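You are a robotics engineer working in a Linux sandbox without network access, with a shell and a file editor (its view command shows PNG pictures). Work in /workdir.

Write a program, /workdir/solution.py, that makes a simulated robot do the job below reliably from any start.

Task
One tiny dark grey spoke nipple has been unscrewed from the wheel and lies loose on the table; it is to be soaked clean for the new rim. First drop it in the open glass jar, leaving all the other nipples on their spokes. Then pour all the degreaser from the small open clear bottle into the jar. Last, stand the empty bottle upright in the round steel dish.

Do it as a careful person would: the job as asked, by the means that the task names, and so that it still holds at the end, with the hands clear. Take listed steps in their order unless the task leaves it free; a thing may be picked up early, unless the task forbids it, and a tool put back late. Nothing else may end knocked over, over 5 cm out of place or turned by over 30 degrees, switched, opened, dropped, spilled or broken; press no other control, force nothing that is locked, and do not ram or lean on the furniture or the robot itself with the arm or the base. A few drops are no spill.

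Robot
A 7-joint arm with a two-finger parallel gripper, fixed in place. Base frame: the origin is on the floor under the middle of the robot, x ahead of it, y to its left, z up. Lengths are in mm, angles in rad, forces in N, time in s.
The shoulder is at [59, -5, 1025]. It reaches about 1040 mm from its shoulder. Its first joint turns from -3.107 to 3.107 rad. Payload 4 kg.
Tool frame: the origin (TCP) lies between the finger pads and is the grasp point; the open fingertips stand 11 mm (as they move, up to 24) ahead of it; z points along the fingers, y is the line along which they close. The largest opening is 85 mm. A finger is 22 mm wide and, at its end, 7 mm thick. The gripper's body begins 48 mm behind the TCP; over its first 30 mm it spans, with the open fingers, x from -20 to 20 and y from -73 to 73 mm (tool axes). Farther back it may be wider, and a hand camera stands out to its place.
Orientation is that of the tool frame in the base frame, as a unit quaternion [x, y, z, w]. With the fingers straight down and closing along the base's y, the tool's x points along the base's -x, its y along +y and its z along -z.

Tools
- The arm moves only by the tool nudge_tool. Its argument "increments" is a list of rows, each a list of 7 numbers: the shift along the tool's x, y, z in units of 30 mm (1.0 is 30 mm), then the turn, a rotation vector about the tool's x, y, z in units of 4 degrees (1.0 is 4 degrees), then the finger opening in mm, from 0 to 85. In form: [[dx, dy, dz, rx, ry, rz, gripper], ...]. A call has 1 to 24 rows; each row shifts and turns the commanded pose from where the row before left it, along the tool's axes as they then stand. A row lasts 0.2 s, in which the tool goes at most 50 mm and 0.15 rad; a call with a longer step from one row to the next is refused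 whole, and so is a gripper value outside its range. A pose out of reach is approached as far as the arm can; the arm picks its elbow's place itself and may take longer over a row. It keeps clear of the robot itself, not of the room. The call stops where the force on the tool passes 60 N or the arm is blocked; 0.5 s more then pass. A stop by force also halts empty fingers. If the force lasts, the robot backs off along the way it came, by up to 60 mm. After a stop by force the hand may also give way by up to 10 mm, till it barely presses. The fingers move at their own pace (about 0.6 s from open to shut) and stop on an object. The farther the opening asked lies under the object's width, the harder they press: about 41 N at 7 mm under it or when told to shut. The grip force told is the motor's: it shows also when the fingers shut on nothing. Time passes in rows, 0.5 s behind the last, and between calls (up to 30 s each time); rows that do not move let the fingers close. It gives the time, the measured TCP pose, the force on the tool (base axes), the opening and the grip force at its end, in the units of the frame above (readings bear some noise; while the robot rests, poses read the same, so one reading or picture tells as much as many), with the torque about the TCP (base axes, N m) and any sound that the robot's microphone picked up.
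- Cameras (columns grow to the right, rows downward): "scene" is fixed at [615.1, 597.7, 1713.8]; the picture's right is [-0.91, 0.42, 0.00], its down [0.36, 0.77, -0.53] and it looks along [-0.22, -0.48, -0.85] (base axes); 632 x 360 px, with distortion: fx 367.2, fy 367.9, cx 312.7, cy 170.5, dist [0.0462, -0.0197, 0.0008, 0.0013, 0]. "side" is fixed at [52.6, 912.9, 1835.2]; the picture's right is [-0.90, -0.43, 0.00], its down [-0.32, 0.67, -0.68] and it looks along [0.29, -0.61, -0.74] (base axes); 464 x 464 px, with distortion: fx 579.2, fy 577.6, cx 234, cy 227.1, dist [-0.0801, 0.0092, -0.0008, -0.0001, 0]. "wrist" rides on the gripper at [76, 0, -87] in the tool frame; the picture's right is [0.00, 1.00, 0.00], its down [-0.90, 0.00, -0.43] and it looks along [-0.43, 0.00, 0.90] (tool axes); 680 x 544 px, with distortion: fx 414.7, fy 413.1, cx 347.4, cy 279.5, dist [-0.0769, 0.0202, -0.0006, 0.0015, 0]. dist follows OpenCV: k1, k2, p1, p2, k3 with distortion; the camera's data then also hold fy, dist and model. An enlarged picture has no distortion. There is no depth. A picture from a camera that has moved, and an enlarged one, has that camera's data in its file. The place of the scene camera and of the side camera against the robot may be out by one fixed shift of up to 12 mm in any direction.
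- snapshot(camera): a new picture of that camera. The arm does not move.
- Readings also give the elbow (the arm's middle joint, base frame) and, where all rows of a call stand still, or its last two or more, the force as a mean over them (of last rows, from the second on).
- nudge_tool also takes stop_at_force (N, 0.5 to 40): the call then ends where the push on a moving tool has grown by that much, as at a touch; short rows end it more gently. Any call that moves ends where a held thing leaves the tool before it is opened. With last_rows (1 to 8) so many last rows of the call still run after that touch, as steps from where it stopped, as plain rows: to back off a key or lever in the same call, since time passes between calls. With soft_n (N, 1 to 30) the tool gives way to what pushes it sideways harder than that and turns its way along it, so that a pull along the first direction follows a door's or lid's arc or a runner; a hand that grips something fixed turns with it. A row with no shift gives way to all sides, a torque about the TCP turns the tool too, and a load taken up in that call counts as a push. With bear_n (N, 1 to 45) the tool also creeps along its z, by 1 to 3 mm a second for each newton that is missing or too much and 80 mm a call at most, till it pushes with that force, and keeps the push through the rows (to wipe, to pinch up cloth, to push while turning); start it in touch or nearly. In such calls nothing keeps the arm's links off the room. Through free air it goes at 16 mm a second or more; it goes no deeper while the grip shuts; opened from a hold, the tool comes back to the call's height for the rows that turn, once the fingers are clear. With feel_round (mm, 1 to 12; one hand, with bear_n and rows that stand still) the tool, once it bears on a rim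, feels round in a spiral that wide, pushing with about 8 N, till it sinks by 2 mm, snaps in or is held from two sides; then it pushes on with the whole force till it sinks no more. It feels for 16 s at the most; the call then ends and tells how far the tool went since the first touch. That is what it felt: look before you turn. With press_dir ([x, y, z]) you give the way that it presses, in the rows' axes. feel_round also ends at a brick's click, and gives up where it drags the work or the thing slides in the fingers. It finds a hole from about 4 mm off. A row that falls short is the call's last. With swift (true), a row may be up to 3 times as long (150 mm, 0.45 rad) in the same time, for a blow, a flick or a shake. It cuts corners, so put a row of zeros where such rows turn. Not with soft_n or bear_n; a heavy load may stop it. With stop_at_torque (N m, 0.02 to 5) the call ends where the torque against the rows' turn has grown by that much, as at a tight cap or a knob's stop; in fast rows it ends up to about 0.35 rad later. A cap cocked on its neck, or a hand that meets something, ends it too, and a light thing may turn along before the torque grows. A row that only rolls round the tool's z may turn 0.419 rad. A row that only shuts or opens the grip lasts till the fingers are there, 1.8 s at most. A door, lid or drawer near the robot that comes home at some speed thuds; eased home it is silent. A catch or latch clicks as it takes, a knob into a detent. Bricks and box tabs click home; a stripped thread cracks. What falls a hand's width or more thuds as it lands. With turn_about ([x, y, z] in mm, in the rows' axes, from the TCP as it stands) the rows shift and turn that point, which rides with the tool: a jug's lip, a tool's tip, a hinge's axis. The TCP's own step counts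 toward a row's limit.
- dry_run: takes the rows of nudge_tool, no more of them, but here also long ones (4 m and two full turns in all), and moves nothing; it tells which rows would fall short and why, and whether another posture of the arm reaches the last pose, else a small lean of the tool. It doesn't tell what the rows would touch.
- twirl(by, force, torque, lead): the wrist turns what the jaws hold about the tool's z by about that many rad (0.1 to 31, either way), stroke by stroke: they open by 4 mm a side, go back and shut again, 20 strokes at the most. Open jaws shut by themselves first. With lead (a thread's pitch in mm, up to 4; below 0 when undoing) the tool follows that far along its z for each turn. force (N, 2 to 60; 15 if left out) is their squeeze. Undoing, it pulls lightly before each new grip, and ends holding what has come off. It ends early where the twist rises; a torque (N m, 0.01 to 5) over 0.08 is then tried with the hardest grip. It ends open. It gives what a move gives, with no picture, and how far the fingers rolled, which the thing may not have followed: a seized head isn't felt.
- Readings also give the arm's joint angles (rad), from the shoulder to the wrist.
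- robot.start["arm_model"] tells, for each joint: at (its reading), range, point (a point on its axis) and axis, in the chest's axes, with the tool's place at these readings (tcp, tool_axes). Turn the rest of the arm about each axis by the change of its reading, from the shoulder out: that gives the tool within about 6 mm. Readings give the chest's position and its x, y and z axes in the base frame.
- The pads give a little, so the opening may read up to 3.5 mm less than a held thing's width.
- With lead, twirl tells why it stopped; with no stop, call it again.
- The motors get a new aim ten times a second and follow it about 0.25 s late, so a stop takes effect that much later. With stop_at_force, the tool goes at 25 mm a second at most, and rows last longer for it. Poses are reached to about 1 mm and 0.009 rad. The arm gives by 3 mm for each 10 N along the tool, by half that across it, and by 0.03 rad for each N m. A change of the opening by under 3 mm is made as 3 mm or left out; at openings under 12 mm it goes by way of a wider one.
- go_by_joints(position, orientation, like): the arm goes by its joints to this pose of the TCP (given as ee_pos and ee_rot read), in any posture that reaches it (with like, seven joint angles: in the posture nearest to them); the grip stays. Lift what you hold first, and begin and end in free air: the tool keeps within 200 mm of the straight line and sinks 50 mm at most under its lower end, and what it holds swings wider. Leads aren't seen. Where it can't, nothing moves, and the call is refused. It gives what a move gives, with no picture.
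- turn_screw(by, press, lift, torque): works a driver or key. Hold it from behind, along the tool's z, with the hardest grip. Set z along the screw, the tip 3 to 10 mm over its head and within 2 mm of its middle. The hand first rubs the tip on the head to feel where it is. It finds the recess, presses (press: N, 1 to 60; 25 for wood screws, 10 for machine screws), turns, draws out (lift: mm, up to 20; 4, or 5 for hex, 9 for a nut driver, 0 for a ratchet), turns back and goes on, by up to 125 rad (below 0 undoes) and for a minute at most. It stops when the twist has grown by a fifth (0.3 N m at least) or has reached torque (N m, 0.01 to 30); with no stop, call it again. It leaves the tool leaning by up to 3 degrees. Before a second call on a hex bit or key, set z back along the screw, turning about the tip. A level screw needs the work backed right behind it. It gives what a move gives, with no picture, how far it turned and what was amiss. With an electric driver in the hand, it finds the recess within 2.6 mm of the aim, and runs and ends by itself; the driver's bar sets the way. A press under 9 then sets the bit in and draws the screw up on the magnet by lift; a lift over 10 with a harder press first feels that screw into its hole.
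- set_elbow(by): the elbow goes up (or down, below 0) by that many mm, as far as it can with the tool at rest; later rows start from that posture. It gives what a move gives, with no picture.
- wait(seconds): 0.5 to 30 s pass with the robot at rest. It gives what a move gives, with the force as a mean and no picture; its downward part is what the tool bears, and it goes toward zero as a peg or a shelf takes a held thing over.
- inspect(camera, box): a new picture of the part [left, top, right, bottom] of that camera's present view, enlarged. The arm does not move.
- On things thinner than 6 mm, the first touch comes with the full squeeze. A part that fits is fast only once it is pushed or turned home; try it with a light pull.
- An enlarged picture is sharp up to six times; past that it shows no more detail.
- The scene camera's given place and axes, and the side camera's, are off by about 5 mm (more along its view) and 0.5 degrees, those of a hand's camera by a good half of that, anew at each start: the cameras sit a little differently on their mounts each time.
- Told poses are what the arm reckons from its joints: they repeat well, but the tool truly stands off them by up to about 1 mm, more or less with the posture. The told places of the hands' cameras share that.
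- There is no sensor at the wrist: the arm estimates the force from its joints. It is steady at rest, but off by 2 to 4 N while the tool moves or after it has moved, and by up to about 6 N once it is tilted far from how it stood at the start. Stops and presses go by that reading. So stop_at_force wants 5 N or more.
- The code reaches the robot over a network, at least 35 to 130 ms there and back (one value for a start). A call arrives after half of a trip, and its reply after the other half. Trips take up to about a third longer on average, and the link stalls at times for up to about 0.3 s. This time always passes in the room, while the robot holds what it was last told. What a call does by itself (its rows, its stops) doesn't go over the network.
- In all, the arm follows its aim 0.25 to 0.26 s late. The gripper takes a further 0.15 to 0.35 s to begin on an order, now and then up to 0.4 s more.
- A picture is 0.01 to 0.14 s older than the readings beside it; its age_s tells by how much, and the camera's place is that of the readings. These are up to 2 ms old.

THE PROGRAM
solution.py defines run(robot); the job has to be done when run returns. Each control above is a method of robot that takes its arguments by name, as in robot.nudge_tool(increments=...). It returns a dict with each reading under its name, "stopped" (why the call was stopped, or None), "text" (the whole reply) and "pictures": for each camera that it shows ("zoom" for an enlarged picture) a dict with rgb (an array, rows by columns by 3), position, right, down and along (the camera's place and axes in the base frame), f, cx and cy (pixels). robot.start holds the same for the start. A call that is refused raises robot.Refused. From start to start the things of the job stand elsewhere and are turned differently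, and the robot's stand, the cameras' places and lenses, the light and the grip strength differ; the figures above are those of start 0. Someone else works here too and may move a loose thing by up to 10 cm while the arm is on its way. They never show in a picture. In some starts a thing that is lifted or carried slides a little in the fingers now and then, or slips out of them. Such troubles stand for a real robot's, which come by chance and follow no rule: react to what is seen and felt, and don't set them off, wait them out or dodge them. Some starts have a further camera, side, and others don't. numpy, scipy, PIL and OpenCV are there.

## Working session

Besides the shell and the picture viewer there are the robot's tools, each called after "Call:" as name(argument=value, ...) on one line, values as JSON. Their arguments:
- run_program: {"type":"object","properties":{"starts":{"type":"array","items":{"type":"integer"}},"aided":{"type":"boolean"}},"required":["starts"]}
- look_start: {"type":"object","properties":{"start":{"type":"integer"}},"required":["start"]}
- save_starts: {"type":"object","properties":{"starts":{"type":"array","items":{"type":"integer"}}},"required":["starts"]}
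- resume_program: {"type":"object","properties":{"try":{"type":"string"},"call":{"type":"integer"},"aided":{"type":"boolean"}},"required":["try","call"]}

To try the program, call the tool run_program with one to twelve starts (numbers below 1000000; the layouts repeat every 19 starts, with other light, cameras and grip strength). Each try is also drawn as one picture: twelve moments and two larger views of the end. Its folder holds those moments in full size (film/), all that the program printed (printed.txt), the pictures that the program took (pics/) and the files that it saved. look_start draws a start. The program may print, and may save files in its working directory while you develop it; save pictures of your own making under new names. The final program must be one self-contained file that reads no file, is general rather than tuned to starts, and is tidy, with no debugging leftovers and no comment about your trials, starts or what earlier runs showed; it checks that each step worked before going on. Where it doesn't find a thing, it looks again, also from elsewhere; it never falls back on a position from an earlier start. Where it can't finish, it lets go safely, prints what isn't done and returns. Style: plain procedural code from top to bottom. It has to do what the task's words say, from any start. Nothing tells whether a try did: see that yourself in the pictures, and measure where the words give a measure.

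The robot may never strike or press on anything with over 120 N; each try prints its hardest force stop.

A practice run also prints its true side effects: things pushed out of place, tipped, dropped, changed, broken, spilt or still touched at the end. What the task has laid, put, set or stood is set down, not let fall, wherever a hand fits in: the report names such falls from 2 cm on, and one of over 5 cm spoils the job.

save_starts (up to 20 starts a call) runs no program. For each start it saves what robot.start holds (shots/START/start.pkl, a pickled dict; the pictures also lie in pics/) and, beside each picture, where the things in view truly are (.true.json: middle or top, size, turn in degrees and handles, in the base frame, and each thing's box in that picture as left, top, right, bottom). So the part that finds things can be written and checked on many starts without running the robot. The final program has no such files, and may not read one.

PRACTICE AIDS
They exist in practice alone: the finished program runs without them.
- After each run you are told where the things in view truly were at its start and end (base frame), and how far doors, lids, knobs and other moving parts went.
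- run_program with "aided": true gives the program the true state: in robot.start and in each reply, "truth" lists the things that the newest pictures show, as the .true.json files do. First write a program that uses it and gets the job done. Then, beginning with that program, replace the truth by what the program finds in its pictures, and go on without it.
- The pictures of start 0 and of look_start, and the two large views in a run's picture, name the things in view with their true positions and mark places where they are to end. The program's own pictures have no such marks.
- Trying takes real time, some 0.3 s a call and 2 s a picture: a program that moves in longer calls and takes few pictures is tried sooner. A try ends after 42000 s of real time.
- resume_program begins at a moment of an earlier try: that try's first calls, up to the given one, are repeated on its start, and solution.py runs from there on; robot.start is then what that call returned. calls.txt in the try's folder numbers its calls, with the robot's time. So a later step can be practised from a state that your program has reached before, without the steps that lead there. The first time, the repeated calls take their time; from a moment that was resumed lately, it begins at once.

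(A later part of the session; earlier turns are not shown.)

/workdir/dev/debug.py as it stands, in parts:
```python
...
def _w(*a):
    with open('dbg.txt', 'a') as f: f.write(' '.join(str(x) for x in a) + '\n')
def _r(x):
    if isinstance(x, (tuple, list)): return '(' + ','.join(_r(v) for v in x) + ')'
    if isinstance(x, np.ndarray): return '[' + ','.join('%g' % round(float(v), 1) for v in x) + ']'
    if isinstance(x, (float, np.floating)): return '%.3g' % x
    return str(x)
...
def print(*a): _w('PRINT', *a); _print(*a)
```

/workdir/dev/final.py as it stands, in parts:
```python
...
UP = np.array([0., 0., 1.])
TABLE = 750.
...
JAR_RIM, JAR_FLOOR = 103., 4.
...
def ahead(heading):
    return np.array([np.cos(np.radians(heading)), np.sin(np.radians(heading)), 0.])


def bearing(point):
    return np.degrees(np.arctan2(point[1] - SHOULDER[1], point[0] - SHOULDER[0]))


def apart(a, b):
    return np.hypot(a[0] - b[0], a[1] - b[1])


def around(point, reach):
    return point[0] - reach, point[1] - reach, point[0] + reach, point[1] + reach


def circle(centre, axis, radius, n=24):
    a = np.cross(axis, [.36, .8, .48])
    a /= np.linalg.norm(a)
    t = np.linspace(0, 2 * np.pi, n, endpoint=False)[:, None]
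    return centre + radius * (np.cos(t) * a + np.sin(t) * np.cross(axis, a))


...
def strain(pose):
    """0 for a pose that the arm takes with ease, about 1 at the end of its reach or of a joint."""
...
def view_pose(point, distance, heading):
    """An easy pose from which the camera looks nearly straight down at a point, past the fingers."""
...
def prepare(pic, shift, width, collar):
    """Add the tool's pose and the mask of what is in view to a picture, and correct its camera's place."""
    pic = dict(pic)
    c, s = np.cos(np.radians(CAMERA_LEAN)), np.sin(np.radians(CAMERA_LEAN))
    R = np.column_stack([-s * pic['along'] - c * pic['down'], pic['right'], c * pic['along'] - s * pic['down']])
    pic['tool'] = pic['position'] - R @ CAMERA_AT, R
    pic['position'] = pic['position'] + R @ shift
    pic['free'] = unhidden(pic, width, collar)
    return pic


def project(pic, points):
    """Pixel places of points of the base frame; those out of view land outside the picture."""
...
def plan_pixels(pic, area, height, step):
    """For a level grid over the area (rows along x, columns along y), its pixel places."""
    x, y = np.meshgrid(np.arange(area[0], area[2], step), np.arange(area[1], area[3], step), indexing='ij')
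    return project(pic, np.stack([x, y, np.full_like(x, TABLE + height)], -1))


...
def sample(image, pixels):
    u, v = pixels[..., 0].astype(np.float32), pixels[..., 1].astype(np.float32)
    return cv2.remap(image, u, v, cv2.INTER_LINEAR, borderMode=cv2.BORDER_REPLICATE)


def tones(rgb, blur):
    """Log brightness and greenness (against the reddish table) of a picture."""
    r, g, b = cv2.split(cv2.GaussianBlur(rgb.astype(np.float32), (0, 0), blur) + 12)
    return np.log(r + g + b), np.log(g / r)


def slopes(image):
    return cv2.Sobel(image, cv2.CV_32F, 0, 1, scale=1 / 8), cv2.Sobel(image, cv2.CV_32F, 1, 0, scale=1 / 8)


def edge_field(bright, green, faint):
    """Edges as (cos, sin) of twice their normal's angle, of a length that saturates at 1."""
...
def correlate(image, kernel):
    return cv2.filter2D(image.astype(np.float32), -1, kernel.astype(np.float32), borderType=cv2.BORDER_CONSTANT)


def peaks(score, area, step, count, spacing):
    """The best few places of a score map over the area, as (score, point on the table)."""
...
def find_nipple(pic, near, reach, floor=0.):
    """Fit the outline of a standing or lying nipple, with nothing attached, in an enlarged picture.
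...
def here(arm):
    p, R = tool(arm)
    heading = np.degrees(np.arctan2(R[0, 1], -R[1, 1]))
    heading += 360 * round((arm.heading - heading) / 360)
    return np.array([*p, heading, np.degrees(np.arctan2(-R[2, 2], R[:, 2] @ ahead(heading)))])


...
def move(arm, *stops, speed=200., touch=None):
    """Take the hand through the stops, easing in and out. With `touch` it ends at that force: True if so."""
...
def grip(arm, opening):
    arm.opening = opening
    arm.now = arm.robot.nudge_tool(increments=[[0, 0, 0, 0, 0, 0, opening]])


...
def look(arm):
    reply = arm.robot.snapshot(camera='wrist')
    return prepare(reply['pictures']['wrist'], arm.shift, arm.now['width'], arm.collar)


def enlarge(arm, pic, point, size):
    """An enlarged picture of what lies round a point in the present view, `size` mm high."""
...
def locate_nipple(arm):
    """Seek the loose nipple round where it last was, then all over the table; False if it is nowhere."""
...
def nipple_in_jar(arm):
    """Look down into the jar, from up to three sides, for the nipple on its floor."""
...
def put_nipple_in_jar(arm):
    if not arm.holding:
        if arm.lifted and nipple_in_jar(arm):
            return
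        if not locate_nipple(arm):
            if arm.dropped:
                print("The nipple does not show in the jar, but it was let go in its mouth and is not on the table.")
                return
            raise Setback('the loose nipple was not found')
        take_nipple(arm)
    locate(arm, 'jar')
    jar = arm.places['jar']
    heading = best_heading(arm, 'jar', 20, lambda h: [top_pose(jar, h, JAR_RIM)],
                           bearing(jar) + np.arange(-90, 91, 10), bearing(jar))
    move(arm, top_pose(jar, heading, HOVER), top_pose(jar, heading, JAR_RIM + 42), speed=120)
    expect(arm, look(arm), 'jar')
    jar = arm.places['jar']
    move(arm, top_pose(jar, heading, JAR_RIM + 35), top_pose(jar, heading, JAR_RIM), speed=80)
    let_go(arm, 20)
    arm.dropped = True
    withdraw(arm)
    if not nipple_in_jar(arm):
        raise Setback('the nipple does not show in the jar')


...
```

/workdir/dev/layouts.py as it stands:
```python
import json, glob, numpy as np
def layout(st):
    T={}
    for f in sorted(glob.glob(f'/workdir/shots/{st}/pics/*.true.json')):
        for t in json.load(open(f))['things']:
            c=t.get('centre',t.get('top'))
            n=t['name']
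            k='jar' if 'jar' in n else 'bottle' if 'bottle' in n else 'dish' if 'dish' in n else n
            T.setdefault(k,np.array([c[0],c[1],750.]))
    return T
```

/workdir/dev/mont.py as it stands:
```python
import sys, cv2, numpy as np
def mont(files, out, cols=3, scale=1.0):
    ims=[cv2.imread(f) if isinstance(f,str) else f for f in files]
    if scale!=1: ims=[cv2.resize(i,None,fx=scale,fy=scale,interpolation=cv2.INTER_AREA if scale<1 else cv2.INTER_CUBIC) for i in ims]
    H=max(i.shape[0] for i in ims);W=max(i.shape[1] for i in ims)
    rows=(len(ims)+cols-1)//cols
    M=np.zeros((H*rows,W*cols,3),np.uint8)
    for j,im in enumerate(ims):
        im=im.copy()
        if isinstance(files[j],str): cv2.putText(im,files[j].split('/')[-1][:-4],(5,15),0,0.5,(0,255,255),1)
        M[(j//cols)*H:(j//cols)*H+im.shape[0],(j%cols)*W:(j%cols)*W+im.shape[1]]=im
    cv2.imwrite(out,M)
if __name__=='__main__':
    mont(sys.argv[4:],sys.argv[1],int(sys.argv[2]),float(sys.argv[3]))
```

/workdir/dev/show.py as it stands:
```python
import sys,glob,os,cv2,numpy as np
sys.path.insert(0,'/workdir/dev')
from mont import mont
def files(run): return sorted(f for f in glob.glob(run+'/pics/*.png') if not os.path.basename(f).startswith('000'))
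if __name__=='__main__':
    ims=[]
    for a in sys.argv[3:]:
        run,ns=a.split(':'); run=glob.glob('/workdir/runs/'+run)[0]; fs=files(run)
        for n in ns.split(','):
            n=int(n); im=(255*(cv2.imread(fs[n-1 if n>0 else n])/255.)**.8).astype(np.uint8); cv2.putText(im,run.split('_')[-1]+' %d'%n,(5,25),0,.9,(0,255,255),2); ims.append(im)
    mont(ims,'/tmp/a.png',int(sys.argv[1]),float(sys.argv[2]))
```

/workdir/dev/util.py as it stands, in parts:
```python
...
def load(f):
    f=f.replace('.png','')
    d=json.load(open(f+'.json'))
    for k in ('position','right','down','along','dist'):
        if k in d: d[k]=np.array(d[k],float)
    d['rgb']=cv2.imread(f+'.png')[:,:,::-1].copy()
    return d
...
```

View /tmp/a.png

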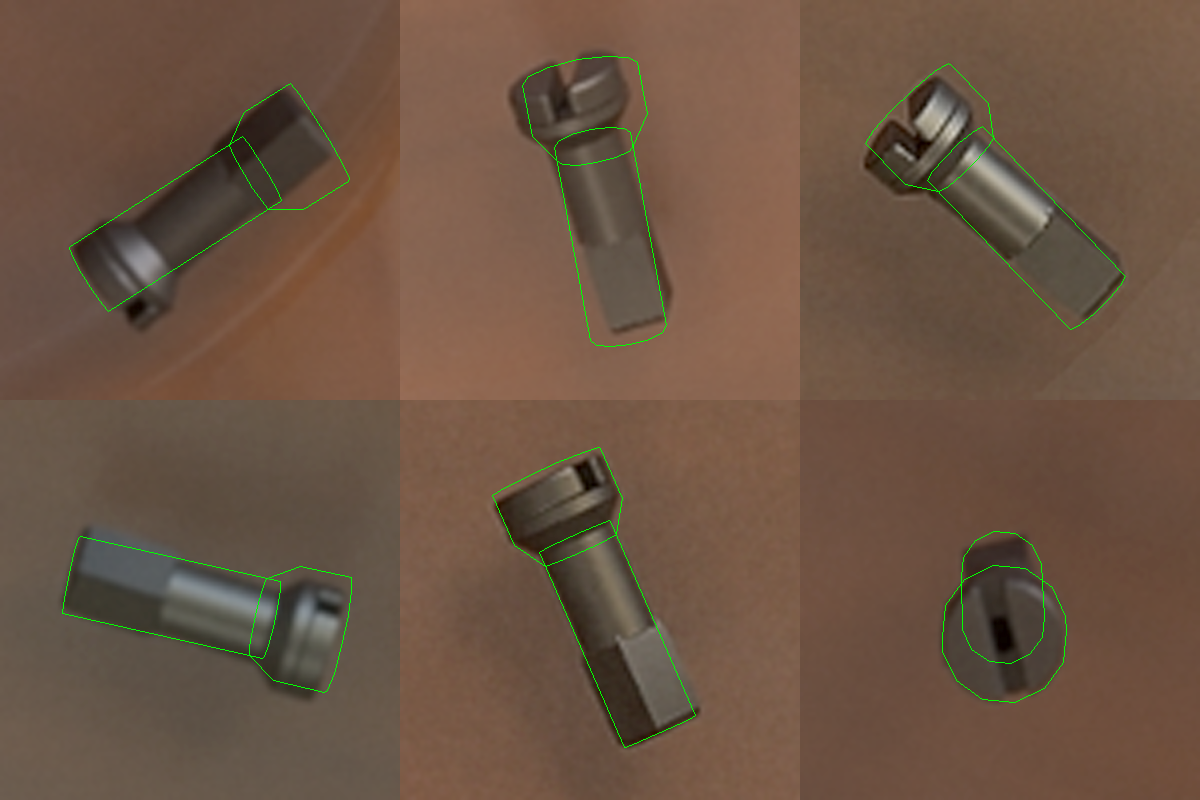

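```bash
cd /workdir && python3 - <<'EOF'
s = open('dev/final.py').read()
def rep(a, b, n=1):
    global s
    assert s.count(a) == n, (a, s.count(a))
    s = s.replace(a, b)
rep("""        if arm.lifted and nipple_in_jar(arm):
            return
        if not locate_nipple(arm):
            if arm.dropped:
""", """        if not locate_nipple(arm):
            if arm.lifted and nipple_in_jar(arm):
                return
            if arm.dropped:
""")
open('dev/final.py','w').write(s)
EOF
cat > dev/hook_nip.py <<'EOF'

# ---- dev hook: negatives, then a dropped nipple; no pouring
_find_things = find_things
def find_things(arm):
    _find_things(arm)
    for speck in arm.specks[1:]:
        pose = view_pose(speck, 330, bearing(speck))
        if strain(pose) < 1:
            move(arm, pose); _w('NEG speck', _r(speck))
            find_nipple(enlarge(arm, look(arm), speck + UP * 7, 44), speck, 14)
    _w('NEG jar'); _w('in jar', nipple_in_jar(arm))
_take = take_nipple; _n = [0]
def take_nipple(arm):
    _take(arm)
    _n[0] += 1
    if _n[0] <= 2:
        p = here(arm)
        move(arm, np.r_[p[:2], TABLE + 62, p[3], 90]); move(arm, np.r_[p[:2], TABLE + 55, p[3], 78], speed=60)
        _w('DROP'); arm.now = arm.robot.nudge_tool(increments=[[0,0,0,0,0,0,24]]); grip(arm, 0)
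        move(arm, np.r_[p[:2], TABLE + 100, p[3], 90])
def pour_degreaser(arm): pass
def stand_bottle_in_dish(arm): pass
EOF
cat dev/final.py dev/debug.py dev/hook_nip.py > solution.py; python3 -c "import solution"
```

```text
(no output)
```

Call:
run_program(starts=[38,39,50,51])

```text
start 38: the program ran to its end; ended at 252 s after 183 calls; force stops 0; side effects: none; picture: runs/014_start38/film.png
truly, at the start (base frame, mm): glass jar middle [580.0, 149.0, 801.0], turned 30.0 degrees; bottle of degreaser middle [516.0, -186.0, 829.0], turned -73.0 degrees; nipple dish top [519.0, 421.0, 764.0], turned 142.0 degrees
truly, at the end (base frame, mm): spoke nipple middle [642.0, 253.0, 753.0], turned -160.0 degrees; glass jar middle [580.0, 149.0, 801.0], turned 30.0 degrees; bottle of degreaser middle [516.0, -186.0, 829.0], turned -73.0 degrees; nipple dish top [519.0, 421.0, 764.0], turned 142.0 degrees; spoke nipple middle [763.0, 340.0, 875.0], turned 37.0 degrees; spoke 5 anticlockwise of the valve hole middle [824.0, 342.0, 842.0], turned to 0.0 degrees (shut 0.0, open 25.0); spoke 4 anticlockwise of the valve hole middle [828.0, 367.0, 867.0], turned to -0.0 degrees (shut 0.0, open 25.0); spoke 3 anticlockwise of the valve hole middle [821.0, 358.0, 842.0], turned to -0.0 degrees (shut 0.0, open 25.0); spoke 6 anticlockwise of the valve hole middle [855.0, 309.0, 867.0], turned to -0.0 degrees (shut 0.0, open 25.0); spoke 2 anticlockwise of the valve hole middle [827.0, 383.0, 862.0], turned to -0.0 degrees (shut 0.0, open 25.0); spoke 8 anticlockwise of the valve hole middle [868.0, 299.0, 868.0], turned to 0.0 degrees (shut 0.0, open 25.0); spoke 7 anticlockwise of the valve hole middle [864.0, 292.0, 842.0], turned to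 0.0 degrees (shut 0.0, open 25.0); spoke 9 anticlockwise of the valve hole middle [878.0, 284.0, 836.0], turned to 0.0 degrees (shut 0.0, open 25.0); steel parts dish middle [519.0, 421.0, 771.0], turned 142.0 degrees; spoke 1 anticlockwise of the valve hole middle [833.0, 419.0, 825.0], turned to -0.0 degrees (shut 0.0, open 25.0); spoke 27 anticlockwise of the valve hole middle [843.0, 432.0, 822.0], turned to -0.0 degrees (shut 0.0, open 25.0)
truly, parts that move: spoke 6 anticlockwise of the valve hole turns from 0 (shut) to 25 (open) degrees: -0 at the start, -0 to -0 on the way, -0 at the end; spoke 8 anticlockwise of the valve hole turns from 0 (shut) to 25 (open) degrees: 0 at the start, 0 to 0 on the way, 0 at the end; spoke 5 anticlockwise of the valve hole turns from 0 (shut) to 25 (open) degrees: 0 at the start, 0 to 0 on the way, 0 at the end; spoke 7 anticlockwise of the valve hole turns from 0 (shut) to 25 (open) degrees: 0 at the start, 0 to 0 on the way, 0 at the end; spoke 4 anticlockwise of the valve hole turns from 0 (shut) to 25 (open) degrees: -0 at the start, -0 to -0 on the way, -0 at the end; spoke 3 anticlockwise of the valve hole turns from 0 (shut) to 25 (open) degrees: -0 at the start, -0 to -0 on the way, -0 at the end; spoke 9 anticlockwise of the valve hole turns from 0 (shut) to 25 (open) degrees: 0 at the start, 0 to 0 on the way, 0 at the end; spoke 2 anticlockwise of the valve hole turns from 0 (shut) to 25 (open) degrees: -0 at the start, -0 to -0 on the way, -0 at the end
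put nipple in jar: the nipple is not in the fingers
put nipple in jar: the nipple is not as it was
put nipple in jar: the nipple is not in the fingers
put nipple in jar: the nipple is not in the fingers
put nipple in jar: the nipple is not as it was
put nipple in jar: the nipple is not as it was
put nipple in jar: the nipple is not as it was
Not done: drop the loose nipple in the jar; pour the degreaser into the jar; stand the bottle in the dish

start 39: the program ran to its end; ended at 141 s after 112 calls; force stops 0; side effects: none; picture: runs/014_start39/film.png
truly, at the start (base frame, mm): spoke nipple middle [579.0, 85.0, 757.0], turned -9.0 degrees; glass jar middle [484.0, 206.0, 801.0], turned 78.0 degrees; bottle of degreaser middle [625.0, -29.0, 829.0], turned 34.0 degrees; nipple dish top [484.0, 446.0, 764.0], turned -140.0 degrees
truly, at the end (base frame, mm): spoke nipple middle [473.0, 224.0, 757.0], turned -12.0 degrees; glass jar middle [484.0, 206.0, 801.0], turned 78.0 degrees; bottle of degreaser middle [625.0, -29.0, 829.0], turned 34.0 degrees; nipple dish top [484.0, 446.0, 764.0], turned -140.0 degrees; steel parts dish middle [484.0, 446.0, 771.0], turned -140.0 degrees; spoke 5 anticlockwise of the valve hole middle [824.0, 342.0, 842.0], turned to 0.0 degrees (shut 0.0, open 25.0); spoke 3 anticlockwise of the valve hole middle [821.0, 358.0, 842.0], turned to -0.0 degrees (shut 0.0, open 25.0); spoke 4 anticlockwise of the valve hole middle [828.0, 367.0, 867.0], turned to -0.0 degrees (shut 0.0, open 25.0); spoke 6 anticlockwise of the valve hole middle [855.0, 309.0, 867.0], turned to -0.0 degrees (shut 0.0, open 25.0); spoke 2 anticlockwise of the valve hole middle [827.0, 383.0, 862.0], turned to -0.0 degrees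 (shut 0.0, open 25.0); spoke 8 anticlockwise of the valve hole middle [868.0, 299.0, 868.0], turned to 0.0 degrees (shut 0.0, open 25.0); spoke 7 anticlockwise of the valve hole middle [864.0, 292.0, 842.0], turned to 0.0 degrees (shut 0.0, open 25.0); spoke 9 anticlockwise of the valve hole middle [878.0, 284.0, 836.0], turned to 0.0 degrees (shut 0.0, open 25.0); spoke 1 anticlockwise of the valve hole middle [833.0, 419.0, 825.0], turned to -0.0 degrees (shut 0.0, open 25.0)
truly, parts that move: spoke 6 anticlockwise of the valve hole turns from 0 (shut) to 25 (open) degrees: -0 at the start, -0 to -0 on the way, -0 at the end; spoke 8 anticlockwise of the valve hole turns from 0 (shut) to 25 (open) degrees: 0 at the start, 0 to 0 on the way, 0 at the end; spoke 5 anticlockwise of the valve hole turns from 0 (shut) to 25 (open) degrees: 0 at the start, 0 to 0 on the way, 0 at the end; spoke 7 anticlockwise of the valve hole turns from 0 (shut) to 25 (open) degrees: 0 at the start, 0 to 0 on the way, 0 at the end; spoke 4 anticlockwise of the valve hole turns from 0 (shut) to 25 (open) degrees: -0 at the start, -0 to -0 on the way, -0 at the end; spoke 3 anticlockwise of the valve hole turns from 0 (shut) to 25 (open) degrees: -0 at the start, -0 to -0 on the way, -0 at the end; spoke 9 anticlockwise of the valve hole turns from 0 (shut) to 25 (open) degrees: 0 at the start, 0 to 0 on the way, 0 at the end; spoke 2 anticlockwise of the valve hole turns from 0 (shut) to 25 (open) degrees: -0 at the start, -0 to -0 on the way, -0 at the end
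put nipple in jar: the nipple is not in the fingers
put nipple in jar: the nipple is not in the fingers
Done: the nipple soaks in the jar and the empty bottle stands in the dish.

start 50: the program ran to its end; ended at 254 s after 184 calls; force stops 0; side effects: none; picture: runs/014_start50/film.png
truly, at the start (base frame, mm): glass jar middle [506.0, 51.0, 801.0], turned -6.0 degrees; bottle of degreaser middle [611.0, 2.0, 829.0], turned 180.0 degrees; nipple dish top [584.0, 447.0, 764.0], turned -90.0 degrees
truly, at the end (base frame, mm): spoke nipple middle [621.0, 94.0, 753.0], turned -2.0 degrees; glass jar middle [506.0, 51.0, 801.0], turned -6.0 degrees; bottle of degreaser middle [611.0, 2.0, 829.0], turned 180.0 degrees; nipple dish top [584.0, 447.0, 764.0], turned -90.0 degrees
truly, parts that move: spoke 4 anticlockwise of the valve hole turns from 0 (shut) to 25 (open) degrees: -0 at the start, -0 to -0 on the way, -0 at the end; spoke 2 anticlockwise of the valve hole turns from 0 (shut) to 25 (open) degrees: -0 at the start, -0 to -0 on the way, -0 at the end; spoke 3 anticlockwise of the valve hole turns from 0 (shut) to 25 (open) degrees: -0 at the start, -0 to -0 on the way, -0 at the end; spoke 5 anticlockwise of the valve hole turns from 0 (shut) to 25 (open) degrees: 0 at the start, 0 to 0 on the way, 0 at the end; spoke 6 anticlockwise of the valve hole turns from 0 (shut) to 25 (open) degrees: -0 at the start, -0 to -0 on the way, -0 at the end; spoke 8 anticlockwise of the valve hole turns from 0 (shut) to 25 (open) degrees: 0 at the start, 0 to 0 on the way, 0 at the end; spoke 1 anticlockwise of the valve hole turns from 0 (shut) to 25 (open) degrees: -0 at the start, -0 to -0 on the way, -0 at the end; spoke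 27 anticlockwise of the valve hole turns from 0 (shut) to 25 (open) degrees: -0 at the start, -0 to -0 on the way, -0 at the end
put nipple in jar: the nipple is not in the fingers
put nipple in jar: the nipple is not in the fingers
put nipple in jar: the nipple is not as it was
put nipple in jar: the nipple is not as it was
put nipple in jar: the nipple is not as it was
Done: the nipple soaks in the jar and the empty bottle stands in the dish.

start 51: the program ran to its end; ended at 180 s after 125 calls; force stops 0; side effects: none; picture: runs/014_start51/film.png
truly, at the start (base frame, mm): spoke nipple middle [482.0, 102.0, 757.0], turned -29.0 degrees; glass jar middle [696.0, -6.0, 801.0], turned 89.0 degrees; bottle of degreaser middle [562.0, 49.0, 829.0], turned -75.0 degrees; nipple dish top [528.0, 446.0, 764.0], turned 176.0 degrees
truly, at the end (base frame, mm): spoke nipple middle [696.0, -7.0, 761.0], turned -157.0 degrees; glass jar middle [696.0, -6.0, 801.0], turned 89.0 degrees; bottle of degreaser middle [562.0, 49.0, 829.0], turned -75.0 degrees; nipple dish top [528.0, 446.0, 764.0], turned 176.0 degrees; flat screwdriver middle [881.0, -208.0, 760.0], turned -14.0 degrees; spoke 6 anticlockwise of the valve hole middle [905.0, 259.0, 867.0], turned to -0.0 degrees (shut 0.0, open 25.0); spoke 8 anticlockwise of the valve hole middle [918.0, 250.0, 868.0], turned to 0.0 degrees (shut 0.0, open 25.0); spoke 7 anticlockwise of the valve hole middle [914.0, 242.0, 842.0], turned to 0.0 degrees (shut 0.0, open 25.0); spoke 9 anticlockwise of the valve hole middle [928.0, 235.0, 836.0], turned to 0.0 degrees (shut 0.0, open 25.0); spoke 5 anticlockwise of the valve hole middle [874.0, 293.0, 842.0], turned to 0.0 degrees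 (shut 0.0, open 25.0); spoke 4 anticlockwise of the valve hole middle [878.0, 318.0, 867.0], turned to -0.0 degrees (shut 0.0, open 25.0); spoke 2 anticlockwise of the valve hole middle [877.0, 333.0, 862.0], turned to -0.0 degrees (shut 0.0, open 25.0); spoke 10 anticlockwise of the valve hole middle [978.0, 233.0, 850.0], turned to 0.0 degrees (shut 0.0, open 25.0); axle nut middle [890.0, -285.0, 754.0], turned -90.0 degrees; spanner middle [785.0, -350.0, 754.0], turned -78.0 degrees; spoke 12 anticlockwise of the valve hole middle [994.0, 237.0, 848.0], turned to 0.0 degrees (shut 0.0, open 25.0)
truly, parts that move: spoke 6 anticlockwise of the valve hole turns from 0 (shut) to 25 (open) degrees: -0 at the start, -0 to -0 on the way, -0 at the end; spoke 5 anticlockwise of the valve hole turns from 0 (shut) to 25 (open) degrees: 0 at the start, 0 to 0 on the way, 0 at the end; spoke 4 anticlockwise of the valve hole turns from 0 (shut) to 25 (open) degrees: -0 at the start, -0 to -0 on the way, -0 at the end; spoke 8 anticlockwise of the valve hole turns from 0 (shut) to 25 (open) degrees: 0 at the start, 0 to 0 on the way, 0 at the end; spoke 2 anticlockwise of the valve hole turns from 0 (shut) to 25 (open) degrees: -0 at the start, -0 to -0 on the way, -0 at the end; spoke 7 anticlockwise of the valve hole turns from 0 (shut) to 25 (open) degrees: 0 at the start, 0 to 0 on the way, 0 at the end; spoke 9 anticlockwise of the valve hole turns from 0 (shut) to 25 (open) degrees: 0 at the start, 0 to 0 on the way, 0 at the end; spoke 27 anticlockwise of the valve hole turns from 0 (shut) to 25 (open) degrees: -0 at the start, -0 to -0 on the way, -0 at the end
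put nipple in jar: the nipple is not in the fingers
put nipple in jar: the nipple is not in the fingers
Done: the nipple soaks in the jar and the empty bottle stands in the dish.
```

```bash
cd /workdir && for s in 38 50; do echo == $s; grep -v "round\|look" runs/014_start$s/dbg.txt | sed -n '/NEG/,$p' | sed 's/ q \[.*\] w/ w/' | awk '/^ pic/{p=$2; next} /find_nipple/{print "   #"p, $0; next} /^mv/{if ($0 ~ /SETBACK|True|,77[0-9]/) print; next} {print}' | cut -c1-130; done
```

```text
== 38
NEG speck [830,175,750]
   #11   find_nipple (0.119,[820.8,161.4,750],150)
NEG speck [761,358,750]
   #13   find_nipple (0.0657,[750,344,750],105)
NEG speck [723,-222,750]
   #15   find_nipple (0.181,[710.4,-214.6,750],45)
NEG jar
   #18   find_nipple (0.143,[540.8,175.7,750],60)
   #20   find_nipple (0.222,[611.8,187.1,750],135)
   #22   find_nipple (0.147,[606.5,107.8,750],30)
in jar False
   #24   find_nipple (0.737,[628,246.6,750],None)
  best_heading 28.5
   #26   find_nipple (0.571,[628.4,246.8,750],None)
   #28   find_nipple (0.57,[628.4,246.4,750],None)
mv [628.1,246,778,28.5,90] e0.6 t74 w 24.4  [0,3.8,0.1]
   #30   find_nipple (0.54,[628.6,246.4,750],None)
grip 0 5.7
DROP
grip 0 0.0
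grip 24 23.9
mv [628.6,245.8,850,28.6,90] e0.7 t89 w 23.9 SETBACK the nipple is not in the fingers 
PRINT put nipple in jar: the nipple is not in the fingers
  find_specks ([633.6,259.1,750])
   #34   find_nipple (0.449,[635.4,257.7,750],75)
  best_heading 64.1
   #36   find_nipple (0.424,[636,258.7,750],75)
   #38   find_nipple (0.422,[636,257.9,750],75)
mv [635.9,257.4,775,64.1,90] e0.9 t111 w 23.9  [-0.1,0.5,0.2]
   #40   find_nipple (0.251,[635.8,257.9,750],75)
PRINT put nipple in jar: the nipple is not as it was
  find_specks ([634,259.9,750],[785,406.9,750])
   #44   find_nipple (0.445,[635.6,257.7,750],75)
  best_heading 64.1
   #46   find_nipple (0.434,[635.8,258.3,750],75)
   #48   find_nipple (0.434,[636,257.7,750],75)
mv [635.4,257.4,775,64.1,90] e0.6 t135 w 23.9  [-0.2,1.1,-0.1]
   #50   find_nipple (0.309,[636,257.9,750],75)
grip 0 0.0
grip 24 23.9
mv [636.7,257,800,64.1,90] e3.3 t139 w 23.9 SETBACK the nipple is not in the fingers 
PRINT put nipple in jar: the nipple is not in the fingers
  find_specks ([634.7,255.5,750],[785.7,406.5,750])
   #54   find_nipple (0.475,[636.1,253.1,750],120)
  best_heading 109
   #56   find_nipple (0.433,[635.9,254.3,750],120)
   #58   find_nipple (0.369,[635.9,253.7,750],120)
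mv [636.2,253.1,775,108.7,90] e0.6 t165 w 23.9  [1,-0.2,-0.2]
   #60   find_nipple (0.385,[635.5,254.1,750],120)
grip 0 0.0
grip 24 23.9
mv [637,253.5,800,108.7,90] e3.0 t170 w 23.9 SETBACK the nipple is not in the fingers 
PRINT put nipple in jar: the nipple is not in the fingers
  find_specks ([639.2,255.1,750],[786.2,402.1,750])
   #64   find_nipple (0.372,[641,253.5,750],105)
  best_heading 93.6
   #66   find_nipple (0.338,[640.6,254.1,750],105)
   #68   find_nipple (0.319,[641,253.5,750],105)
mv [640.8,253.3,775,93.6,90] e0.2 t196 w 23.9  [0.3,1.4,1]
   #70   find_nipple (0.201,[640.8,253.7,750],105)
PRINT put nipple in jar: the nipple is not as it was
  find_specks ([640,255.5,750],[790,393.5,750])
   #74   find_nipple (0.377,[641,253.5,750],105)
  best_heading 93.6
   #76   find_nipple (0.342,[640.6,254.1,750],105)
   #78   find_nipple (0.313,[640.8,253.3,750],105)
mv [641,253.3,775,93.6,90] e0.6 t222 w 23.9  [0.9,0.9,-0.3]
   #80   find_nipple (0.187,[640.8,253.9,750],105)
PRINT put nipple in jar: the nipple is not as it was
  find_specks ([639.8,255.3,750],[789.8,393.3,750])
   #84   find_nipple (0.376,[641.2,253.7,750],105)
  best_heading 93.6
   #86   find_nipple (0.338,[641,254.1,750],105)
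   #88   find_nipple (0.298,[640.8,253.5,750],105)
mv [641.1,253,775,93.6,90] e1.0 t248 w 23.9  [0.7,0.5,2.1]
   #90   find_nipple (0.189,[640.6,253.9,750],105)
PRINT put nipple in jar: the nipple is not as it was
PRINT Not done: drop the loose nipple in the jar; pour the degreaser into the jar; stand the bottle in the dish
== 50
NEG speck [407,-276,750]
   #11   find_nipple (0.0443,[414.8,-267.6,750],270)
NEG jar
   #14   find_nipple (0.16,[533.3,5.8,750],45)
   #16   find_nipple (0.29,[530.3,63,750],315)
in jar True
   #18   find_nipple (0.62,[613.6,77.8,750],None)
  best_heading 48
   #20   find_nipple (0.481,[614.2,78.4,750],None)
   #22   find_nipple (0.528,[613.2,78.8,750],None)
mv [613.6,78.3,778,48,90] e1.1 t60 w 24.4  [0.5,0.1,0.9]
   #24   find_nipple (0.406,[613,78.4,750],None)
grip 0 5.3
DROP
grip 0 0.0
grip 24 24.0
mv [614,78.6,850,48.2,90] e1.1 t74 w 24.0 SETBACK the nipple is not in the fingers 
PRINT put nipple in jar: the nipple is not in the fingers
  find_specks ([617,81.7,750])
   #28   find_nipple (0.648,[617.6,81.1,750],None)
  best_heading 48.3
   #30   find_nipple (0.47,[618.2,82.1,750],None)
   #32   find_nipple (0.542,[617.4,82.5,750],None)
mv [617.6,81.9,778,48.3,90] e0.7 t96 w 24.0  [-1.5,1.1,1.7]
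   #34   find_nipple (0.399,[617,82.5,750],None)
grip 0 5.3
DROP
grip 0 0.0
grip 24 24.0
mv [618.1,81.7,850,48.4,90] e0.6 t111 w 24.0 SETBACK the nipple is not in the fingers 
PRINT put nipple in jar: the nipple is not in the fingers
  find_specks ([619.6,94.4,750])
   #38   find_nipple (0.279,[621.4,92.8,750],90)
  best_heading 79.4
   #40   find_nipple (0.274,[622.2,94.2,750],90)
   #42   find_nipple (0.266,[621,94,750],90)
PRINT put nipple in jar: the nipple is not as it was
  find_specks ([619.2,94.2,750])
   #46   find_nipple (0.255,[621.2,92.4,750],270)
  find_specks ([620,96,750],[336,122,750],[280,209,750])
   #53   find_nipple (0.281,[621.8,92.8,750],90)
  best_heading 79.4
   #55   find_nipple (0.275,[622,94.2,750],90)
   #57   find_nipple (0.258,[620.4,93.8,750],90)
PRINT put nipple in jar: the nipple is not as it was
  find_specks ([620,95.2,750])
   #61   find_nipple (0.272,[621.2,92.6,750],270)
  best_heading 79.4
   #63   find_nipple (0.27,[622.2,94,750],90)
   #65   find_nipple (0.255,[621,94,750],90)
PRINT put nipple in jar: the nipple is not as it was
  find_specks ([620.2,95,750])
   #69   find_nipple (0.27,[621.8,92.6,750],90)
  find_specks ([619,95,750],[851,358,750],[859,386,750],[774,-228,750])
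   #76   find_nipple (0.266,[621.8,92.6,750],90)
   #78   find_nipple (0.1,[863.4,358.2,750],195)
   #80   find_nipple (0.0141,[860.6,393.4,750],105)
   #82   find_nipple (0.106,[761.4,-218.2,750],45)
   #85   find_nipple (0.153,[525,9.4,750],45)
   #87   find_nipple (0.279,[530.9,62.4,750],315)
PRINT Done: the nipple soaks in the jar and the empty bottle stands in the dish.
```

```bash
cd /workdir && python3 dev/show.py 4 0.5 '014_start38:20,34,50,70' '014_start50:16,38,42,87' '014_start38:49,15' '014_start51:34,36'
```

```text
(no output)
```

View /tmp/a.png

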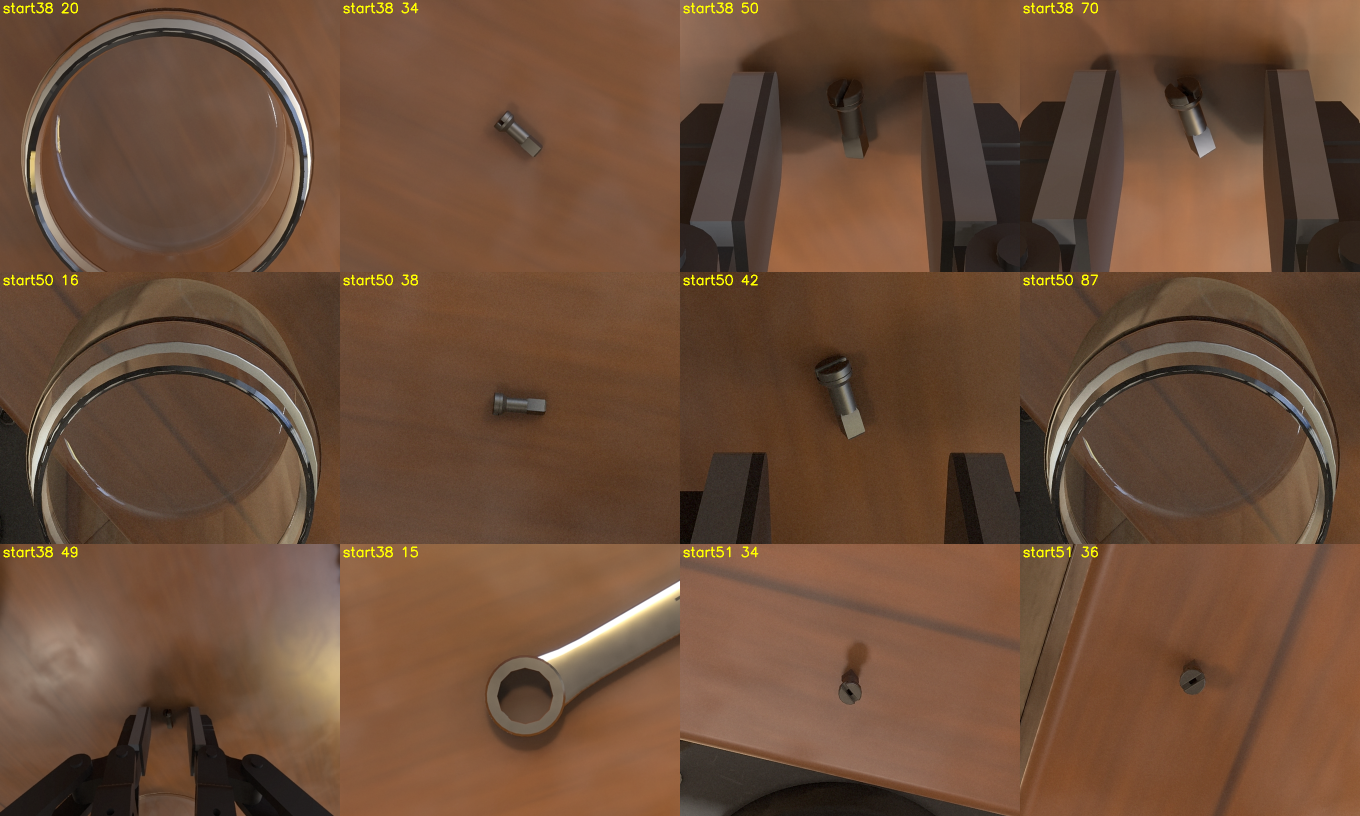

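```bash
cd /workdir && cat > /tmp/t8.py <<'EOF'
import sys,glob,pickle,re,time,numpy as np,cv2
sys.path.insert(0,'/workdir/dev')
import final as F, d2
ims=[]
for run,k,near,h in (('014_start38',34,[635.4,257.7],75),('014_start38',36,[636,258.7],75),('014_start38',66,[640.6,254.1],105),('014_start50',38,[621.4,92.8],90),('014_start50',40,[622.2,94.2],90),('014_start50',42,[621,94],90)):
    p=d2.pic(run,k); c=np.array([*near,752.5]); a=F.ahead(h); b=np.cross(F.UP,a)
    v,u=np.mgrid[-7:7:.04,-10:10:.04]
    px=F.project(p,c+u[...,None]*a-v[...,None]*b)
    im=cv2.remap(p['rgb'],px[...,0].astype(np.float32),px[...,1].astype(np.float32),cv2.INTER_CUBIC)[:,:,::-1]
    im=(255*(im/255)**.7).astype(np.uint8).copy()
    for x in range(-9,10):
        for y in range(-6,7): cv2.circle(im,(250+25*x,175+25*y),1,(0,255,0) if x and y else (0,0,255),-1)
    ims.append(im)
cv2.imwrite('/tmp/a.png',np.vstack([np.hstack(ims[:3]),np.hstack(ims[3:])]))
EOF
python3 /tmp/t8.py
```

```text
(no output)
```

View /tmp/a.png

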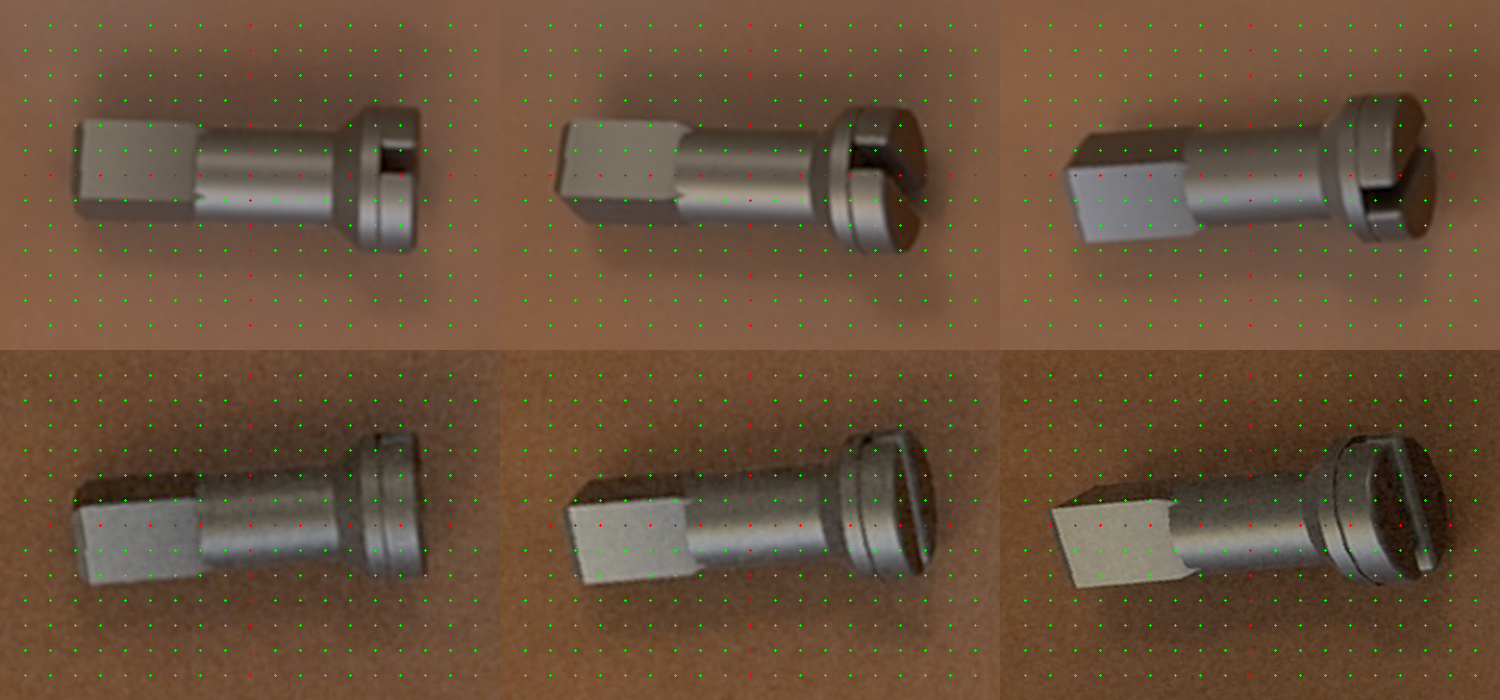

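```bash
cd /workdir && cat > dev/nipdata.py <<'EOF'
import sys,glob,pickle,re,numpy as np,os
sys.path.insert(0,'/workdir/dev')
import final as F, d2
from layouts import layout
def build(pats):
    D=[]
    for pat in pats:
      for run in sorted(glob.glob('/workdir/runs/'+pat)):
        name=run.split('/')[-1]; T=layout(int(name.split('start')[1])%19)
        if not os.path.exists(run+'/dbg.txt'): continue
        n=0; dropped=False
        for l in open(run+'/dbg.txt'):
            if l.startswith(' pic'): n=int(l.split()[1])
            if l.startswith('grip 20'): dropped=True
            m=re.match(r'\s+find_nipple \(([-\d.e]+),(\[.*\]),(.*)\)',l)
            if not m: continue
            s=float(m[1]); pl=np.array(eval(m[2]),float); h=eval(m[3]); p=d2.pic(name,n)
            jar=p['L']['places'].get('jar',T['jar'])
            injar=F.apart(pl,jar)<66
            if injar: kind='jar+' if dropped else 'jar-'; near=jar
            else:
                kind=('stand' if h is None else 'lie') if s>.185 else 'neg'
                near=pl
                if kind=='neg':
                    rows,cols=p['rgb'].shape[:2]; d=p['along']+p['right']*(cols/2-p['cx'])/p['f']+p['down']*(rows/2-p['cy'])/p['f']
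                    near=p['position']+d*(757-p['position'][2])/d[2]; near[2]=750
                elif p['tool'][0][2]<785: kind+='_low'
            D.append(dict(run=name,n=n,kind=kind,near=near,old=s,place=pl,h=h,pic=p))
    return D
if __name__=='__main__':
    D=build(sys.argv[1:]); pickle.dump(D,open('/tmp/nip.pkl','wb'))
    import collections; print(collections.Counter(d['kind'] for d in D))
EOF
python3 dev/nipdata.py '01[1-4]_*'; nproc
cat > /tmp/t9.py <<'EOF'
import sys,pickle,time,numpy as np,cv2
sys.path.insert(0,'/workdir/dev')
import final as F
from final import *
from multiprocessing import Pool
cv2.setNumThreads(1)
D=pickle.load(open('/tmp/nip.pkl','rb'))
st=[d for d in D if d['kind']=='stand']; D=[d for d in D if d['kind']!='stand']+st[::4]
def shape_(pic, middle, direction, scale, n):
    shape = np.zeros((4 * n, 4 * n), np.uint8)
    for part in (((-7, 2.), (3.4, 1.9)), ((3.3, 1.9), (4.5, 2.95), (6.9, 2.95))):
        points = np.vstack([circle(middle + direction * along, direction, radius) for along, radius in part])
        pixels = (project(pic, points) - project(pic, middle)) * scale + n/2
        cv2.fillConvexPoly(shape, cv2.convexHull(np.int32(pixels * 4)), 255)
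    return cv2.resize(shape, (n, n), interpolation=cv2.INTER_AREA).astype(np.float32) / 255
def find(pic, near, reach, floor, ppm, faint, m0, m1, mw):
    scale = min(1., ppm * ((near - pic['position']) @ pic['along']) / pic['f'])
    small = cv2.resize(pic['rgb'], None, fx=scale, fy=scale, interpolation=cv2.INTER_AREA)
    free=pic['free']
    if floor:
        free=np.zeros_like(free); cv2.fillConvexPoly(free,np.int32(project(pic,circle(near+UP*JAR_RIM,UP,38.5,48))),1.); free*=pic['free']
    seen = cv2.resize(free, small.shape[1::-1], interpolation=cv2.INTER_NEAREST)
    c, s = (part * seen for part in edge_field(*tones(small, .8), faint))
    n=int(ppm*13)*2+1
    def fit(near,reach,heading):
        area=around(near,reach)
        direction, height = (UP, floor + 7) if heading is None else ((ahead(heading)+UP*.07), floor + 2.5)
        shape = shape_(pic, near + UP * height, direction, scale,n)
        ga, gb = slopes(cv2.GaussianBlur(shape, (0, 0), .8))
        size = np.hypot(ga, gb) + 1e-9
        away = cv2.distanceTransform((shape < .5).astype(np.uint8), cv2.DIST_L2, 3)
        margin = (away > m0) & (away < m1*ppm)
        score = (correlate(c, (ga * ga - gb * gb) / size) + correlate(s, 2 * ga * gb / size)) / size.sum()
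        score -= mw*correlate(np.hypot(c, s), margin / margin.sum())
        pixels = (plan_pixels(pic, area, height, .2) + .5) * scale - .5
        return (*peaks(sample(score * seen, pixels), area, .2, 1, 0)[0],heading)
    _,place,h=max((fit(near,reach,h) for h in [None,*range(0,360,12)]),key=lambda r:r[0])
    turns=[] if h is None else [h+f+d for f in (0,180) for d in range(-9,10,3)]
    return max((fit(place,3,h) for h in [None,*turns]),key=lambda r:r[0])
def job(a):
    i,P=a; d=D[i]; j=d['kind'].startswith('jar')
    return find(d['pic'],d['near'],44 if j else 14,4. if j else 0.,*P)
if __name__=='__main__':
  with Pool() as pool:
    for P in eval(sys.argv[1]):
        t=time.time(); R=pool.map(job,[(i,P) for i in range(len(D))]); out=''
        for k in ('stand','stand_low','lie','lie_low','jar+','jar-','neg'):
            v=np.sort([r[0] for r,d in zip(R,D) if d['kind']==k])
            out+=' | %s %s'%(k,('%.2f %.2f'%(v[-1],v[-2]) if k in('jar-','neg') else '%.2f %.2f'%(v[0],np.median(v))))
        wrong=sum((r[2] is None)!=(d['h'] is None) for r,d in zip(R,D) if d['kind'][:3] in('sta','lie'))
        print(P,out,'wrong',wrong,'%.0fs'%(time.time()-t),flush=True)
EOF
python3 /tmp/t9.py "[(5,.025,4,2.8,1),(3.5,.025,4,2.8,1),(2.5,.025,3.5,3,1),(3.5,.04,4,2.8,1),(2.5,.04,3.5,3,1)]"
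```

```text
Counter({'stand': 90, 'stand_low': 31, 'lie': 30, 'jar+': 23, 'neg': 11, 'jar-': 11, 'lie_low': 6})
2
(5, 0.025, 4, 2.8, 1)  | stand 0.50 0.60 | stand_low 0.35 0.50 | lie 0.46 0.50 | lie_low 0.35 0.41 | jar+ 0.36 0.61 | jar- 0.24 0.19 | neg 0.19 0.16 wrong 0 55s
(3.5, 0.025, 4, 2.8, 1)  | stand 0.46 0.60 | stand_low 0.34 0.49 | lie 0.42 0.46 | lie_low 0.28 0.37 | jar+ 0.42 0.65 | jar- 0.25 0.21 | neg 0.18 0.18 wrong 0 31s
(2.5, 0.025, 3.5, 3, 1)  | stand 0.38 0.57 | stand_low 0.30 0.46 | lie 0.34 0.41 | lie_low 0.21 0.31 | jar+ 0.45 0.65 | jar- 0.30 0.25 | neg 0.21 0.19 wrong 4 22s
(3.5, 0.04, 4, 2.8, 1)  | stand 0.49 0.61 | stand_low 0.35 0.48 | lie 0.47 0.51 | lie_low 0.29 0.39 | jar+ 0.41 0.62 | jar- 0.25 0.22 | neg 0.20 0.18 wrong 0 33s
(2.5, 0.04, 3.5, 3, 1)  | stand 0.43 0.58 | stand_low 0.31 0.45 | lie 0.42 0.47 | lie_low 0.21 0.32 | jar+ 0.44 0.62 | jar- 0.29 0.24 | neg 0.19 0.19 wrong 5 21s
```

```bash
cd /workdir && python3 /tmp/t9.py "[(5,.04,4,2.8,1),(6.5,.03,4,2.5,1),(5,.04,4,2.8,1.5),(5,.06,4,2.8,1)]"; cat > /tmp/t10.py <<'EOF'
import sys; sys.argv=['x']
exec(open('/tmp/t9.py').read().split("if __name__")[0])
R=[(job((i,(5,.04,4,2.8,1))),d) for i,d in enumerate(D) if d['kind'] in('jar-','jar+')]
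sel=sorted([x for x in R if x[1]['kind']=='jar-'],key=lambda x:-x[0][0])[:3]+sorted([x for x in R if x[1]['kind']=='jar+'],key=lambda x:x[0][0])[:3]
ims=[]
for r,d in sel:
    p=d['pic']; im=p['rgb'][:,:,::-1].copy(); c=project(p,r[1]+UP*7).astype(int); cv2.circle(im,(int(c[0]),int(c[1])),42,(0,255,0),1)
    cv2.polylines(im,[np.int32(project(p,circle(d['near']+UP*JAR_RIM,UP,38.5,48)))],True,(255,0,0),1)
    cv2.putText(im,'%s %.2f %s'%(d['kind'],r[0],r[2]),(5,25),0,.8,(0,255,255),2); ims.append(cv2.resize(im,(476,381),interpolation=cv2.INTER_AREA))
cv2.imwrite('/tmp/a.png',np.vstack([np.hstack(ims[:3]),np.hstack(ims[3:])]))
EOF
python3 /tmp/t10.py
```

```text
(5, 0.04, 4, 2.8, 1)  | stand 0.51 0.60 | stand_low 0.36 0.51 | lie 0.48 0.53 | lie_low 0.37 0.43 | jar+ 0.35 0.60 | jar- 0.24 0.21 | neg 0.20 0.16 wrong 0 57s
(6.5, 0.03, 4, 2.5, 1)  | stand 0.44 0.59 | stand_low 0.31 0.50 | lie 0.39 0.51 | lie_low 0.37 0.42 | jar+ 0.36 0.61 | jar- 0.24 0.19 | neg 0.19 0.13 wrong 0 68s
(5, 0.04, 4, 2.8, 1.5)  | stand 0.44 0.56 | stand_low 0.28 0.46 | lie 0.40 0.46 | lie_low 0.29 0.35 | jar+ 0.30 0.56 | jar- 0.21 0.17 | neg 0.13 0.08 wrong 0 53s
(5, 0.06, 4, 2.8, 1)  | stand 0.49 0.56 | stand_low 0.36 0.48 | lie 0.47 0.51 | lie_low 0.35 0.42 | jar+ 0.33 0.54 | jar- 0.24 0.21 | neg 0.18 0.16 wrong 0 52s
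```

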